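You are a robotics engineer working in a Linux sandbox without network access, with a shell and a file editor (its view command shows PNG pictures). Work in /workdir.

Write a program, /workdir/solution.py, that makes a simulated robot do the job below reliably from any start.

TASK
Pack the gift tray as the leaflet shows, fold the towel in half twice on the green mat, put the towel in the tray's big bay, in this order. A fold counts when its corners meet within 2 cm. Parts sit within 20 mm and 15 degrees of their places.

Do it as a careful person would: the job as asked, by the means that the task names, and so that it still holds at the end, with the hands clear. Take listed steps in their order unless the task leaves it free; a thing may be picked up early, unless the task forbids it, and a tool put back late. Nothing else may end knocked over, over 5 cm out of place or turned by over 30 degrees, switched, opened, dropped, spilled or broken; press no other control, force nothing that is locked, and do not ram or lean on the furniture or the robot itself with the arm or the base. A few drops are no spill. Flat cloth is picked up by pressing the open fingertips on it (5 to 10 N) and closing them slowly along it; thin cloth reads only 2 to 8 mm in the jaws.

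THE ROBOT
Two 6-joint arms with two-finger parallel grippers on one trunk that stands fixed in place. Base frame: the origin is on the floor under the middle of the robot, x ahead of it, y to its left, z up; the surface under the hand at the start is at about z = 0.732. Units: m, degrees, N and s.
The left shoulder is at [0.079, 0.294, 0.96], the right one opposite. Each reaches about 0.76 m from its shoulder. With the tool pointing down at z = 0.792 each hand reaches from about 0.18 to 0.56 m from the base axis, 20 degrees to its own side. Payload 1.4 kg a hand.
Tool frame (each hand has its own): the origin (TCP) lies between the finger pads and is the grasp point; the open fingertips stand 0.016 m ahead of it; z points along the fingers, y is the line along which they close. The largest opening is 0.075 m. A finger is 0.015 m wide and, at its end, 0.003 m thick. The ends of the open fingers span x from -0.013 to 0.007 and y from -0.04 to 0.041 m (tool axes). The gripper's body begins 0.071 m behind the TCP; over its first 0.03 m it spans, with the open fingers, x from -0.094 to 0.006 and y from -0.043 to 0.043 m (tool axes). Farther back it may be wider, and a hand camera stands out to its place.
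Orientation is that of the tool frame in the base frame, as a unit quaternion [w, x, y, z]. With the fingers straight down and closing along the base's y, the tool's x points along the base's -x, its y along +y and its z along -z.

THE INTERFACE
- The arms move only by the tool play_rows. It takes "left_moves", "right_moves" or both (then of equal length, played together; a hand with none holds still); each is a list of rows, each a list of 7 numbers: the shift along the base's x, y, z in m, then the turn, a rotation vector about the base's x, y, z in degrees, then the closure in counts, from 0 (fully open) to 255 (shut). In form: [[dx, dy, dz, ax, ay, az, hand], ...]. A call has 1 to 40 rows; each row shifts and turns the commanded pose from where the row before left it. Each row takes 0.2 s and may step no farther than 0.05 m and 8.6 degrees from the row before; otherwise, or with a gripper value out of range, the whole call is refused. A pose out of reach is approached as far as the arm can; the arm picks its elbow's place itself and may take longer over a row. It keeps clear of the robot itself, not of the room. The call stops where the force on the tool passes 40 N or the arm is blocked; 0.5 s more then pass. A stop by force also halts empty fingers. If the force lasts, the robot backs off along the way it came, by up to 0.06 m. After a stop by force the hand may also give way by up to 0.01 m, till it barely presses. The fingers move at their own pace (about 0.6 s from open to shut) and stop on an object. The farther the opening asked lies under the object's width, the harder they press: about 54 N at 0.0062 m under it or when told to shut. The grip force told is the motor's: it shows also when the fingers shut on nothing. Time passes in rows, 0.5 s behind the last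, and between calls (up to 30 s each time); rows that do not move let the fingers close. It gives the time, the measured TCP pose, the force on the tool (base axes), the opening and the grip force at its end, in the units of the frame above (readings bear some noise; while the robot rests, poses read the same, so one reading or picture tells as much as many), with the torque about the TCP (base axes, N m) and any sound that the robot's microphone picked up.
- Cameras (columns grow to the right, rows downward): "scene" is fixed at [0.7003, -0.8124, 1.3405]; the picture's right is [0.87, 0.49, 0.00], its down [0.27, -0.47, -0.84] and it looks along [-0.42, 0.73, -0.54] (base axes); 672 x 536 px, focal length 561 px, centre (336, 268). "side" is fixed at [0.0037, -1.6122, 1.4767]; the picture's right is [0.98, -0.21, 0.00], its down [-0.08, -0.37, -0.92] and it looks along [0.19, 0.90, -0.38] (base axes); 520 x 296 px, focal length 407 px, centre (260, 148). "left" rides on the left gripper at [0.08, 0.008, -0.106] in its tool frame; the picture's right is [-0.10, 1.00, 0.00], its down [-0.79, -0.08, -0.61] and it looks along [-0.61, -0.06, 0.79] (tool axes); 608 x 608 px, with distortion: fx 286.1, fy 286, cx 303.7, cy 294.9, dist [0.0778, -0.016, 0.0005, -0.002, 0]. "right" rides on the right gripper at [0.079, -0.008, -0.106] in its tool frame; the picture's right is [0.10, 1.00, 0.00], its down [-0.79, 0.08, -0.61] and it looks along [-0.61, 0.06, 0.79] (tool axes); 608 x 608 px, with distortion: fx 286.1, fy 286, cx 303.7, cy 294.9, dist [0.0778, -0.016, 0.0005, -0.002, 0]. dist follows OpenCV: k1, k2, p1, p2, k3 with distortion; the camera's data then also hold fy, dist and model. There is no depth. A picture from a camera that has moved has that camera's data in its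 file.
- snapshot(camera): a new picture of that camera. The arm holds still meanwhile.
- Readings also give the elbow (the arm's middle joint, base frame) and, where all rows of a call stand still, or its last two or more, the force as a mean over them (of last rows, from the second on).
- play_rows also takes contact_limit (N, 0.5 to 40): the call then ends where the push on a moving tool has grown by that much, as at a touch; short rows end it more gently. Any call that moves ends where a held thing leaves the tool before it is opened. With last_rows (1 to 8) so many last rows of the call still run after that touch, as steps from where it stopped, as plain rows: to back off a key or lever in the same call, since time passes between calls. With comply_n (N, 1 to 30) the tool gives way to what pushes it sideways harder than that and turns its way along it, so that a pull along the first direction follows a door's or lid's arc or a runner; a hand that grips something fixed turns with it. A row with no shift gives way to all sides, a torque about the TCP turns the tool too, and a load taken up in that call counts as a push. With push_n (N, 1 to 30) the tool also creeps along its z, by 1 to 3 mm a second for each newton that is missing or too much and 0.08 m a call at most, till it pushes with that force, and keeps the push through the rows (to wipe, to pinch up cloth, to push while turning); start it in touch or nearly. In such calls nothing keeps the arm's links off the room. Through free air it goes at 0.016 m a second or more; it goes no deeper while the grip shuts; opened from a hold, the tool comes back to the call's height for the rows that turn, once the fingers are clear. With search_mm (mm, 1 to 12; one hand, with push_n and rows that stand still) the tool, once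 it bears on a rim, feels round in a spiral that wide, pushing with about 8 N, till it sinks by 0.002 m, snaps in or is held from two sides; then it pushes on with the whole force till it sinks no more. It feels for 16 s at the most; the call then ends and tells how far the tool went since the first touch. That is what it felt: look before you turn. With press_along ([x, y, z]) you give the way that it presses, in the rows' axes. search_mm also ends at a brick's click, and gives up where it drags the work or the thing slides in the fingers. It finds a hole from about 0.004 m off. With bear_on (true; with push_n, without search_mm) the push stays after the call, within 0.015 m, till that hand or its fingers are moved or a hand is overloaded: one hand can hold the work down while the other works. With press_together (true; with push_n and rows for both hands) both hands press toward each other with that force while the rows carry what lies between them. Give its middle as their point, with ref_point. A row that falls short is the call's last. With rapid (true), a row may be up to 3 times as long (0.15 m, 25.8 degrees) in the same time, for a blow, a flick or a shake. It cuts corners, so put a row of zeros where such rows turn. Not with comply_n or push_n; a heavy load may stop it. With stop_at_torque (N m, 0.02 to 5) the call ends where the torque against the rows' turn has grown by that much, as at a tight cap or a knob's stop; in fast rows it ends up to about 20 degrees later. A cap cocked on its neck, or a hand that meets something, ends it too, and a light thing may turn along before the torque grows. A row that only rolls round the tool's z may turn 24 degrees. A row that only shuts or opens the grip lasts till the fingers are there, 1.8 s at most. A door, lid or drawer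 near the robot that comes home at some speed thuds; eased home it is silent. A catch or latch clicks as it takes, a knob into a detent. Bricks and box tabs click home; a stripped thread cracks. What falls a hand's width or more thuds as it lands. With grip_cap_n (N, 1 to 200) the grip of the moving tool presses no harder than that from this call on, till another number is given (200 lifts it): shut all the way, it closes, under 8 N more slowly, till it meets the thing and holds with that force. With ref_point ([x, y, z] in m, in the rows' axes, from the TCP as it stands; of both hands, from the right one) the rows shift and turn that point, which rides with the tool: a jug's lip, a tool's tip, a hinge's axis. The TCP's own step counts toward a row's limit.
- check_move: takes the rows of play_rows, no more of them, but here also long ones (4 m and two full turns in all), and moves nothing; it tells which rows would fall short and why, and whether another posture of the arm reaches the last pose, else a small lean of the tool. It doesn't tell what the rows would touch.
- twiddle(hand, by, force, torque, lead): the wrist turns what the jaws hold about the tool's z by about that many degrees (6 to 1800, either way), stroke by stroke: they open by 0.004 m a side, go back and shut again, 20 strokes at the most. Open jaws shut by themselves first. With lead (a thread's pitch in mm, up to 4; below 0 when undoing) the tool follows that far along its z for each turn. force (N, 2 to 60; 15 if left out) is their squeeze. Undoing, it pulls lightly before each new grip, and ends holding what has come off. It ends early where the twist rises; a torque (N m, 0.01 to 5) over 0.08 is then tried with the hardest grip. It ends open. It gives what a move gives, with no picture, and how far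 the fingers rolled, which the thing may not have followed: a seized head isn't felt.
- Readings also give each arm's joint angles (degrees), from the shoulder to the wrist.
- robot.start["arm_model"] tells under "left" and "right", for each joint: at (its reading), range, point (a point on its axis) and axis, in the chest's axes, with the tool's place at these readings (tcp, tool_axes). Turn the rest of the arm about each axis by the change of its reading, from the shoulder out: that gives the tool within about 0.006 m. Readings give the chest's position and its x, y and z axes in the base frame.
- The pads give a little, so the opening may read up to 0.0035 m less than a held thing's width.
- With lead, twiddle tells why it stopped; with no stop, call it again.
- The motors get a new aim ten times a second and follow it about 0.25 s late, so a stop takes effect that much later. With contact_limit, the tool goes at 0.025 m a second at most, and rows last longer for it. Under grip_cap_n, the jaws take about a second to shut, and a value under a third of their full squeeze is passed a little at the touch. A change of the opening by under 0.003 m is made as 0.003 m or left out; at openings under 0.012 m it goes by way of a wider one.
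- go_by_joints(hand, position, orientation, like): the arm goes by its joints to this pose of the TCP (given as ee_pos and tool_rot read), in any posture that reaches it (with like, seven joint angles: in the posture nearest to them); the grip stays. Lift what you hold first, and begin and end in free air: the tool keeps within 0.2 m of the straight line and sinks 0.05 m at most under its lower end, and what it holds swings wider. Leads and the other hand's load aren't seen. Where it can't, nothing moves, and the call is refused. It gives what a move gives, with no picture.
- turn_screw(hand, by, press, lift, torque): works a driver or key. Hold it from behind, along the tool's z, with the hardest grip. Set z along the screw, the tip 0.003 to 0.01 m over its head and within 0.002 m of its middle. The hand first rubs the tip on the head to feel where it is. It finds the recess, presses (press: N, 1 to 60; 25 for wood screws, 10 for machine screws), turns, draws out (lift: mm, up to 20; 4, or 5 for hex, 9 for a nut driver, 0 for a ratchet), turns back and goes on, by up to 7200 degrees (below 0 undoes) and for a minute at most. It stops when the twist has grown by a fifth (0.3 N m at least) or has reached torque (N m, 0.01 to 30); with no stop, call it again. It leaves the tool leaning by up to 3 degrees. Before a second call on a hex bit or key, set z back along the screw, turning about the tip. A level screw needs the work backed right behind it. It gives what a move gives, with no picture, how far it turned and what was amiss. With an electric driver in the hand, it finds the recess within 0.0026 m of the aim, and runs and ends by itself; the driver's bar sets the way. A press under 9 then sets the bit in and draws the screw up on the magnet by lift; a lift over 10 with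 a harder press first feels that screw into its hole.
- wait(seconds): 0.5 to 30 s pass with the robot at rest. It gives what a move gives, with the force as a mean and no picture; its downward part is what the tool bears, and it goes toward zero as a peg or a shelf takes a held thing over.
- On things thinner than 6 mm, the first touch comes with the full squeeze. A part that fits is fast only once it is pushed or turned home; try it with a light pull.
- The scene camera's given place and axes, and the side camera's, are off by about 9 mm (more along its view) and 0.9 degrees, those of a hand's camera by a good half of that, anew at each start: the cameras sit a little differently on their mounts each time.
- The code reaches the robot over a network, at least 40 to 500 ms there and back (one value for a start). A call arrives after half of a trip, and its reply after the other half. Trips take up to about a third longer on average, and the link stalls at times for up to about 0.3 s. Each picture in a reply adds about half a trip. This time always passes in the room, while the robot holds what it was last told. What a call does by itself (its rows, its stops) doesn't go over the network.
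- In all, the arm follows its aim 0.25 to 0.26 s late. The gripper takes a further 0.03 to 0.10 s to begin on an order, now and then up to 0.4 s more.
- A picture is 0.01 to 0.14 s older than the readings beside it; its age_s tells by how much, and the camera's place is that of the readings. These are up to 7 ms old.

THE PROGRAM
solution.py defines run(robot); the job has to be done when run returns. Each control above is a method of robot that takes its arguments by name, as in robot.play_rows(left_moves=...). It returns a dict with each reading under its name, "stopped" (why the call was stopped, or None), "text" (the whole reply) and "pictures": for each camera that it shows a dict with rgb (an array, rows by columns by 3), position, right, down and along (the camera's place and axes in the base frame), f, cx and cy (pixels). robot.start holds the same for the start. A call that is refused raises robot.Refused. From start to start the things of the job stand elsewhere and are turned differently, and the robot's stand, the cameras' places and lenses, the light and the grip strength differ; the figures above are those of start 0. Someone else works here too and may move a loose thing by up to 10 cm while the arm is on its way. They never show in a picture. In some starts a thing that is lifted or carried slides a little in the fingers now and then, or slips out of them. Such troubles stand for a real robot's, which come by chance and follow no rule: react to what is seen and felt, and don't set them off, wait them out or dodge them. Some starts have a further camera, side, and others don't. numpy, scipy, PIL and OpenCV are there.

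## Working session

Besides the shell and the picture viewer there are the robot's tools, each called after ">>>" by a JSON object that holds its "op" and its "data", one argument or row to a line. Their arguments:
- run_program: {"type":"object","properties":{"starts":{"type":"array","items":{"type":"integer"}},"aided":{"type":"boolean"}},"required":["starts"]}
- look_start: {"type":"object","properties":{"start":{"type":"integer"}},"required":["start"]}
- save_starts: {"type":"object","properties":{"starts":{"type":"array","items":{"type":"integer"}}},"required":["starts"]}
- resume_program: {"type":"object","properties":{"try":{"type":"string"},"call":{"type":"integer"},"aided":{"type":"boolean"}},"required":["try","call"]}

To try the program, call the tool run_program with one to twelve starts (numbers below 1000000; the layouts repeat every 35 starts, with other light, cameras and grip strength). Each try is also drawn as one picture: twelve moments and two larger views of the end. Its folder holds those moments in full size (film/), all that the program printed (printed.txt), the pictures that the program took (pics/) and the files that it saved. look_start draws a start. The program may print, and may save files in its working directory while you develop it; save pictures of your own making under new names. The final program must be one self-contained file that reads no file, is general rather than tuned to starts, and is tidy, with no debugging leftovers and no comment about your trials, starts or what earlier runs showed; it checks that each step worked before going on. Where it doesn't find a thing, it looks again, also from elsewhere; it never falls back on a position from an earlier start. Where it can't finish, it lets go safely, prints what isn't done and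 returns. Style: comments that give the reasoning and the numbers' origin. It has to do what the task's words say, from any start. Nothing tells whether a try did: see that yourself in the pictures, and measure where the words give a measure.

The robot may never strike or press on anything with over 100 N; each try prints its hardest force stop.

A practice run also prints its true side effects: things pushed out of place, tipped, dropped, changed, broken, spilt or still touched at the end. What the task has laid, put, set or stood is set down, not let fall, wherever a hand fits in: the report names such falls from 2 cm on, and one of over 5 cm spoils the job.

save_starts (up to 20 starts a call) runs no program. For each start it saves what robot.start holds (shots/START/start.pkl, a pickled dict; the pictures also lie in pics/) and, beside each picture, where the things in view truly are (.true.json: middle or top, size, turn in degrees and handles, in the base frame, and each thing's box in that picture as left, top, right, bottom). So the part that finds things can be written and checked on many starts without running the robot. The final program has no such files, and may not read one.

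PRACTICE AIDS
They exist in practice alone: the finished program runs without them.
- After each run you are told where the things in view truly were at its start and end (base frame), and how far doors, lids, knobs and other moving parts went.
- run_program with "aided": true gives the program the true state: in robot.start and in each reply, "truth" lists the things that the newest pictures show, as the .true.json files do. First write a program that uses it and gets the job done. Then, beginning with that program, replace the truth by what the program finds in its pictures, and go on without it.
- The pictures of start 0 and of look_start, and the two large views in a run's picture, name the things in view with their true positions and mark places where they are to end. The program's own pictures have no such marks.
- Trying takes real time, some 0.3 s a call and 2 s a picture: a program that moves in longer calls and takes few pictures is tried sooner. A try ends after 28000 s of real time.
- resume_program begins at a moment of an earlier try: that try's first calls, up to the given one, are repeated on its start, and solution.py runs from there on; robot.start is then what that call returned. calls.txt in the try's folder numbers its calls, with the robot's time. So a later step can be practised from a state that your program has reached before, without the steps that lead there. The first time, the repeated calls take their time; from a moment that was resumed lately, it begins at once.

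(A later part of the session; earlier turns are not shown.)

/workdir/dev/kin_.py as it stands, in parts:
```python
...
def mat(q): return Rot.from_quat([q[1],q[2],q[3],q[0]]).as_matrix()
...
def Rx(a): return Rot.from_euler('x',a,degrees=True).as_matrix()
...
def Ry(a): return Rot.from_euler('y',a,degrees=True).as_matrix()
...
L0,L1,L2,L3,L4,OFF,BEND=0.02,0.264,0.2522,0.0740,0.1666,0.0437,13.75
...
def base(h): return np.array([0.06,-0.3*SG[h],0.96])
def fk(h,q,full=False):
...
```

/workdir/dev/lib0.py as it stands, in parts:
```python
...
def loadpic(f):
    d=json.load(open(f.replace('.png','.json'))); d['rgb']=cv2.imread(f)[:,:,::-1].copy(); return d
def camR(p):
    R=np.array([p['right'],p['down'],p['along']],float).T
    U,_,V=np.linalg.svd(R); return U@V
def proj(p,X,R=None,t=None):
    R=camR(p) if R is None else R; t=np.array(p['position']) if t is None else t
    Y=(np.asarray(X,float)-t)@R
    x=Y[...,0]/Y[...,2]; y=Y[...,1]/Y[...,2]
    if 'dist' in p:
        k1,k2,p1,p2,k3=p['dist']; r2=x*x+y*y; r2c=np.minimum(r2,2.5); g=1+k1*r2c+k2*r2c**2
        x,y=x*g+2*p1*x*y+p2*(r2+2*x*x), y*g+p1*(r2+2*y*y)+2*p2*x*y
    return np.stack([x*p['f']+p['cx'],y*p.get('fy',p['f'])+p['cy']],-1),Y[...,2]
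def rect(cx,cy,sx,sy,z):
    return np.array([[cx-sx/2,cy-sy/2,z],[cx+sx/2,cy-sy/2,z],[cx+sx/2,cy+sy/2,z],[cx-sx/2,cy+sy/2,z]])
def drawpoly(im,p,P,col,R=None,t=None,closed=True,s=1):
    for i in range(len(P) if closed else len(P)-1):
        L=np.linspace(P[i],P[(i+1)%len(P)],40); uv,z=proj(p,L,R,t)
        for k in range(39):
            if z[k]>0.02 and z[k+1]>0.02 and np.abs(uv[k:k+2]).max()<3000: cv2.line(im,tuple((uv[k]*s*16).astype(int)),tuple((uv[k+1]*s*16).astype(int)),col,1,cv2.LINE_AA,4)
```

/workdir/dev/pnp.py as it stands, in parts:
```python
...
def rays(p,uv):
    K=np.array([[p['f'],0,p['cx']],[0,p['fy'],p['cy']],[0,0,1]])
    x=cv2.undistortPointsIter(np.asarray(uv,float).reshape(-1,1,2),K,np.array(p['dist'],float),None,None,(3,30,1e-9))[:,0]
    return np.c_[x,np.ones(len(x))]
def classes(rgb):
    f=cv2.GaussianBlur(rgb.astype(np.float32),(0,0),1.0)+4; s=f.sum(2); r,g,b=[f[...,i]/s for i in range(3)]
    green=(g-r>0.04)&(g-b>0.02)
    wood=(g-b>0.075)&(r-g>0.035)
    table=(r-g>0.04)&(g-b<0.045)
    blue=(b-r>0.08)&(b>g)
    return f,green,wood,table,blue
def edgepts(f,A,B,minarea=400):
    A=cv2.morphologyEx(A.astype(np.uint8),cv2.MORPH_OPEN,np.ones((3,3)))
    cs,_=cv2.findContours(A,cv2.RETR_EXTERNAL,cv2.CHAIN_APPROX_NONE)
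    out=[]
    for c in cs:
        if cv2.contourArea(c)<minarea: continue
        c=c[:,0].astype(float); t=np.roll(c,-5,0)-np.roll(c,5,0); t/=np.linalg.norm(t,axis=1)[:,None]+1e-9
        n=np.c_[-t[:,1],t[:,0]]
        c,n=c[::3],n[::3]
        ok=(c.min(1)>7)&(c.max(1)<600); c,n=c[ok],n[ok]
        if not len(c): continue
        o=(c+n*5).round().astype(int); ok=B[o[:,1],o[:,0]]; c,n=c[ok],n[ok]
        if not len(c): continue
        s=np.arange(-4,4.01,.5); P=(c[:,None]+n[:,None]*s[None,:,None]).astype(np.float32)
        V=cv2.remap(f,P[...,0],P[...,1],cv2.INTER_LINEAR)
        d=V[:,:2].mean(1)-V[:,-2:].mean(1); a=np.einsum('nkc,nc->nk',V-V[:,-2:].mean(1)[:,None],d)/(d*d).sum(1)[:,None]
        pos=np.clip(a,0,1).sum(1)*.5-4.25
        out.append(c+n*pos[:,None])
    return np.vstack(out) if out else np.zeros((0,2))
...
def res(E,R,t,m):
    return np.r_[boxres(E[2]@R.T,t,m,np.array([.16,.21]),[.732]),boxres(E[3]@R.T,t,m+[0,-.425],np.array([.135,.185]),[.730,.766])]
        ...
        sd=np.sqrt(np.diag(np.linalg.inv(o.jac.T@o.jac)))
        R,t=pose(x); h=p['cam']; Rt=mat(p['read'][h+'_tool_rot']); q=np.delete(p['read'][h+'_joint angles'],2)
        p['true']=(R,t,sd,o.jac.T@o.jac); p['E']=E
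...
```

View /workdir/pics/m.png

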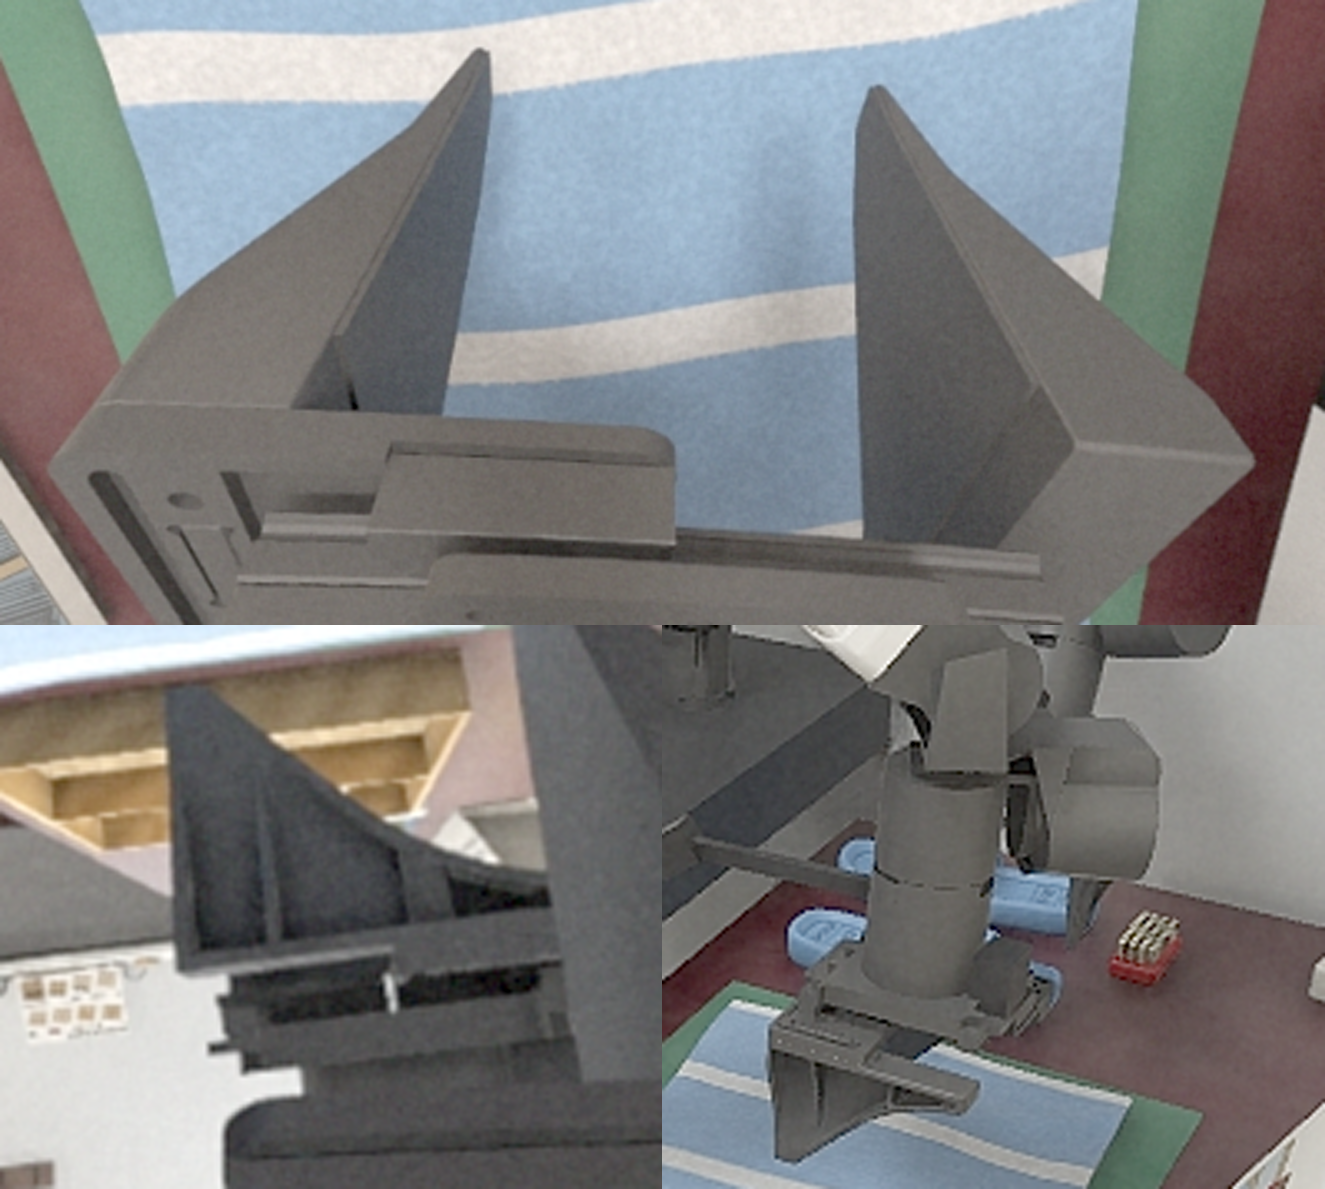

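```bash
cd /workdir/dev; cat > stereo.py <<'E'
from pnp import *
np.set_printoptions(linewidth=220,suppress=True)
L=pickle.load(open('../runs/006_start0/log.pkl','rb'))[:4]
p=L[0]; Rt=mat(p['read']['right_tool_rot']); Rm=Rt.T@camR(p); tm=Rt.T@(np.array(p['position'])-p['read']['right_ee_pos'])
Rm=Rot.from_rotvec([.3,.3,0],degrees=True).as_matrix()@Rm; tm=tm+np.array([-3.2,-2.3,-3.3])*1e-3
print(tm,[q['read']['right_gripper_width'] for q in L])
T=np.arange(-1,1,.001)
for al in (29.5,30,30.5,31,31.5,32,33,34,36,38,40,43,46,49,52,55):
    a=np.radians(al); D=np.c_[-np.sin(a)+0*T,T,np.cos(a)+0*T]
    uv,_=proj(p,tm+D,Rm,tm); rows=[]
    for q in L[:3]:
        v=cv2.remap(cv2.GaussianBlur(q['rgb'].astype(np.float32),(0,0),.6),uv[None,:,0].astype(np.float32),uv[None,:,1].astype(np.float32),cv2.INTER_LINEAR)[0]
        dark=(v.max(1)<105)&((v.max(1)-v.min(1))<22)
        dark=ndi.binary_opening(dark,np.ones(5)); lab,n=ndi.label(dark); seg=sorted([(s[0].start,s[0].stop) for s in ndi.find_objects(lab)],key=lambda s:s[0]-s[1])[:2]
        if len(seg)==2: rows.append(T[np.clip(np.array(sorted(seg)).ravel(),0,len(T)-1)])
    if len(rows)<3: continue
    rows=np.array(rows); rho=0.025/abs(rows[0]-rows[2])
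    X=tm[0]-np.sin(a)*rho; Z=tm[2]+np.cos(a)*rho; Y=tm[1]+rows[0]*rho
    print(al,(np.c_[X,Y,Z]*1000).round(1).tolist())
E
python3 stereo.py
```

```text
[ 0.075218   -0.00920851 -0.10955281] [0.075, 0.0499, 0.0251, 0.0]
29.5 [[-inf, -inf, inf], [-12235.4, -22359.2, 21649.3], [-2386.9, 4245.8, 4242.2], [-3002.4, 5372.0, 5330.2]]
30 [[-inf, -inf, inf], [-inf, -inf, inf], [42.2, -23.2, -52.4], [41.9, -21.8, -51.8]]
30.5 [[-inf, -inf, inf], [-inf, -inf, inf], [2.3, 39.5, 14.2], [4.7, 42.6, 10.1]]
31 [[-inf, -inf, inf], [-inf, -inf, inf], [0.8, 39.6, 14.3], [5.2, 42.7, 6.9]]
31.5 [[-inf, -inf, inf], [-inf, -inf, inf], [-1.2, 39.8, 15.1], [4.6, 43.5, 5.7]]
32 [[-inf, -inf, inf], [-inf, -inf, inf], [-2.7, 39.9, 15.2], [5.1, 43.6, 2.6]]
33 [[-inf, -inf, inf], [-inf, -inf, inf], [-5.8, 39.9, 15.2], [5.0, 44.4, -1.5]]
34 [[-inf, -inf, inf], [-inf, -inf, inf], [-7.0, 39.5, 12.4], [4.6, 45.3, -4.9]]
36 [[-inf, -inf, inf], [-inf, -inf, inf], [-10.7, 39.5, 8.7], [4.6, 46.8, -12.3]]
38 [[52.3, -21.4, -80.2], [53.4, -15.9, -81.6], [-14.8, 39.6, 5.7], [5.3, 49.2, -20.0]]
40 [[5.3, -48.9, -26.3], [-19.3, -37.1, 3.1], [-18.2, 39.6, 1.8], [5.0, 51.9, -25.9]]
43 [[5.3, -52.4, -34.6], [-24.5, -37.4, -2.6], [-23.3, 39.8, -3.9], [5.1, 55.4, -34.3]]
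46 [[5.2, -55.6, -42.0], [-28.7, -37.4, -9.2], [-28.7, 40.1, -9.2], [8.4, 56.5, -45.0]]
49 [[5.3, -58.3, -48.8], [-33.8, -37.5, -14.7], [-33.8, 40.2, -14.7], [7.6, 59.9, -50.8]]
52 [[4.9, -59.9, -54.6], [-38.0, -37.4, -21.1], [-37.4, 39.9, -21.6], [7.1, 62.7, -56.3]]
55 [[4.1, -60.3, -59.8], [-43.8, -37.8, -26.2], [-44.5, 41.1, -25.7], [7.2, 62.8, -61.9]]/workdir/dev/stereo.py:17: RuntimeWarning: divide by zero encountered in divide
  rows=np.array(rows); rho=0.025/abs(rows[0]-rows[2])
```

```bash
cd /workdir/dev
cat > geo.py <<'E'
from pnp import *
L=pickle.load(open('../runs/006_start0/log.pkl','rb')); ims=[]
def cyl(a,b,r):
    d=(b-a)/np.linalg.norm(b-a); u=np.cross(d,[.3,.5,.8]); u/=np.linalg.norm(u); v=np.cross(d,u); t=np.linspace(0,6.283,24)[:,None]
    c=r*(np.cos(t)*u+np.sin(t)*v); return np.vstack([a+c,b+c])
def box(lo,hi): return np.array([[x,y,z] for x in (lo[0],hi[0]) for y in (lo[1],hi[1]) for z in (lo[2],hi[2])])
for p in [L[6],L[8],L[10],L[-1]]:
    p['fy']=p['f']; p['dist']=[0]*5; f,green,wood,table,blue=classes(p['rgb'])
    a=edgepts(f,green,table); b=edgepts(f,wood,table,3000); E=(a,b,rays(p,a),rays(p,b)); R0=camR(p); t0=np.array(p['position']); m=np.array([.345,-.065])
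    pose=lambda x:(R0@Rot.from_rotvec(x[:3],degrees=True).as_matrix(),t0+R0@x[3:]*1e-3); x=np.zeros(6)
    for sc in (5,2,1): x=least_squares(lambda x:np.r_[res(E,*pose(x),m),x[:3],x[3:]/10],x,loss='cauchy',f_scale=sc).x
    R,t=pose(x); S=2.2; im=cv2.resize((255*(p['rgb']/255.)**.6).astype(np.uint8),None,fx=S,fy=S,interpolation=cv2.INTER_CUBIC)
    h='right'; q=np.delete(p['read'][h+'_joint angles'],2)+[.5,.4,.5,1.5,1.8,-.9]; pp,Rt,sh,el,wr,W,R4=fk(h,q,True)
    B=Ry(-1.1)@Rx(.3); tr=lambda X:(X-base(h))@B.T+base(h)+[.01,0,-.002]
    T=lambda X:X@Rt.T+pp
    shapes=[T(cyl(np.array([-OFF,0,-.1]),np.array([-OFF,0,-.195]),.029)),cyl(W-R4[:,0]*.035,W-R4[:,0]*.1,.034),cyl(wr-R4[:,1]*.035,wr+R4[:,1]*.035,.033),
      T(box([.068,-.022,-.128],[.102,.008,-.096])),T(box([-.094,-.043,-.101],[.006,.043,-.071])),T(box([-.09,-.062,-.07],[.006,.062,-.055]))]
    for X in shapes:
        uv,_=proj(p,tr(X),R,t); cv2.polylines(im,[cv2.convexHull(((uv+.5)*S).astype(np.int32))],True,(255,255,0),1)
    c=proj(p,tr(pp+Rt@[-.02,0,-.12]),R,t)[0]*S; x0,y0=int(c[0]-220),max(0,int(c[1]-230)); ims.append(im[y0:y0+460,x0:x0+420])
def g(uv,z):
    d=rays(p,[uv])[0]@R.T; return (t+d*(z-t[2])/d[2]).round(3)
for z in (.88,.893,.9): print(z,g((22,285),z),g((145,343),z),g((362,131),z))
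for z in (.83,.84,.85): print(z,g((145,366),z))
p=L[0]
for u in [(480,210),(600,226),(400,200)]: print(g(u,.73)) if 0 else 0
cv2.imwrite('../pics/m.png',np.hstack(ims)[:,:,::-1])
E
python3 geo.py
```

```text
Traceback (most recent call last):
  File "/workdir/dev/geo.py", line 9, in <module>
    a=edgepts(f,green,table); b=edgepts(f,wood,table,3000); E=(a,b,rays(p,a),rays(p,b)); R0=camR(p); t0=np.array(p['position']); m=np.array([.345,-.065])
                                ~~~~~~~^^^^^^^^^^^^^^^^^^^
  File "/workdir/dev/pnp.py", line 27, in edgepts
    o=(c+n*5).round().astype(int); ok=B[o[:,1],o[:,0]]; c,n=c[ok],n[ok]
                                      ~^^^^^^^^^^^^^^^
IndexError: index 540 is out of bounds for axis 0 with size 536
```

View /workdir/pics/m.png

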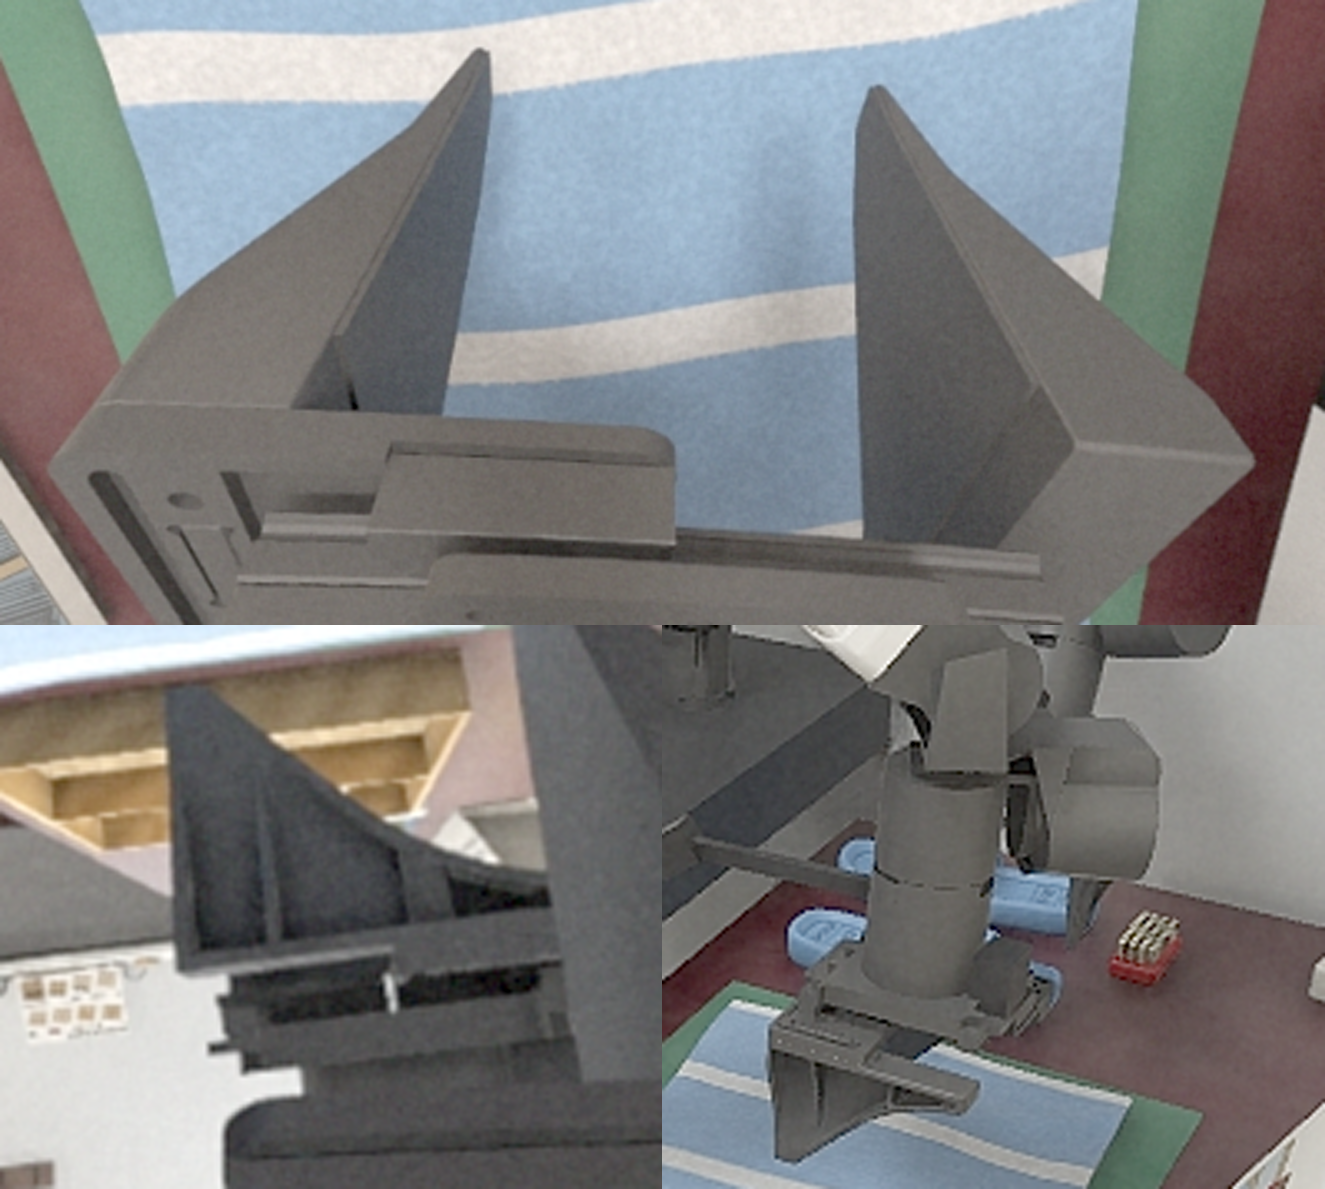

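```bash
cd /workdir/dev; sed -i 's/ok=(c.min(1)>7)&(c.max(1)<600)/ok=(c.min(1)>7)\&(c[:,0]<A.shape[1]-8)\&(c[:,1]<A.shape[0]-8)/' pnp.py; python3 geo.py
```

```text
0.88 [-0.037 -0.455  0.88 ] [ 0.216 -0.459  0.88 ] [0.076 0.397 0.88 ]
0.893 [-0.016 -0.465  0.893] [ 0.229 -0.469  0.893] [0.093 0.363 0.893]
0.9 [-0.005 -0.47   0.9  ] [ 0.236 -0.474  0.9  ] [0.102 0.344 0.9  ]
0.83 [ 0.199 -0.455  0.83 ]
0.84 [ 0.208 -0.462  0.84 ]
0.85 [ 0.218 -0.469  0.85 ]
```

View /workdir/pics/m.png

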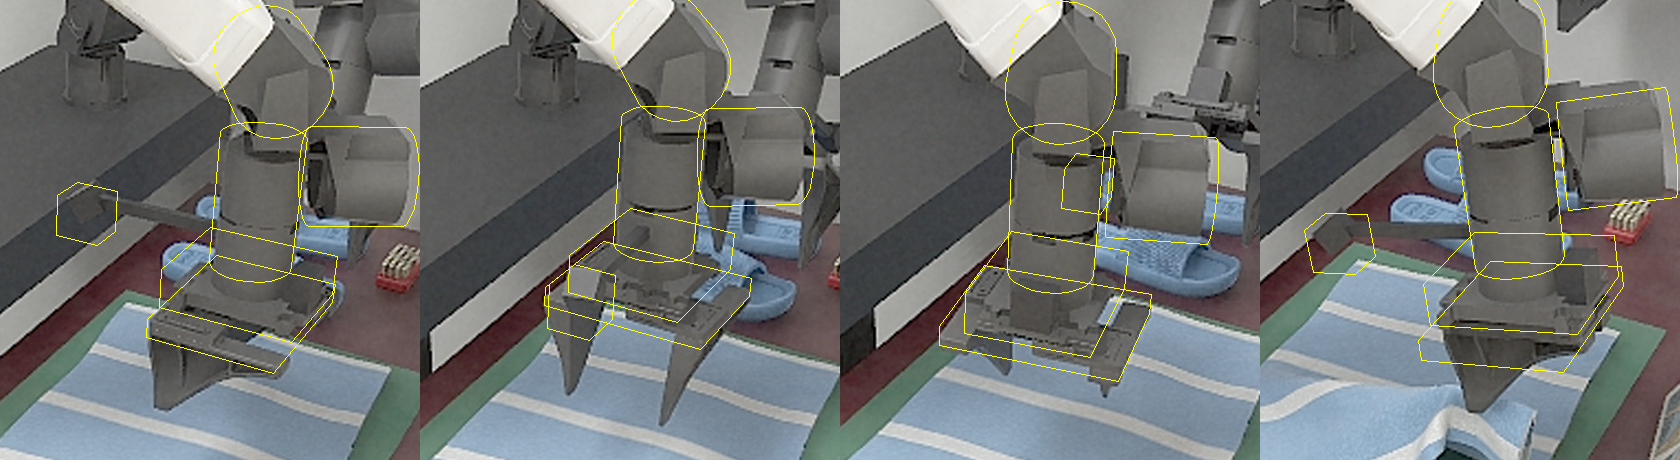

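```bash
cd /workdir/dev; cat > geo2.py <<'E'
from pnp import *
ims=[]
for s in (1,2,15,18):
    p=loadpic(f'../shots/{s}/pics/000_scene.png'); im=(255*(p['rgb']/255.)**.5).astype(np.uint8)
    drawpoly(im,p,rect(.06,0,.26,.88,.858),(255,255,0)); drawpoly(im,p,rect(.06,0,.26,.88,.808),(0,255,255))
    ims.append(cv2.resize(im,(448,357),interpolation=cv2.INTER_AREA))
cv2.imwrite('../pics/m.png',np.hstack(ims)[:,:,::-1])
E
python3 geo2.py
```

```text
(no output)
```

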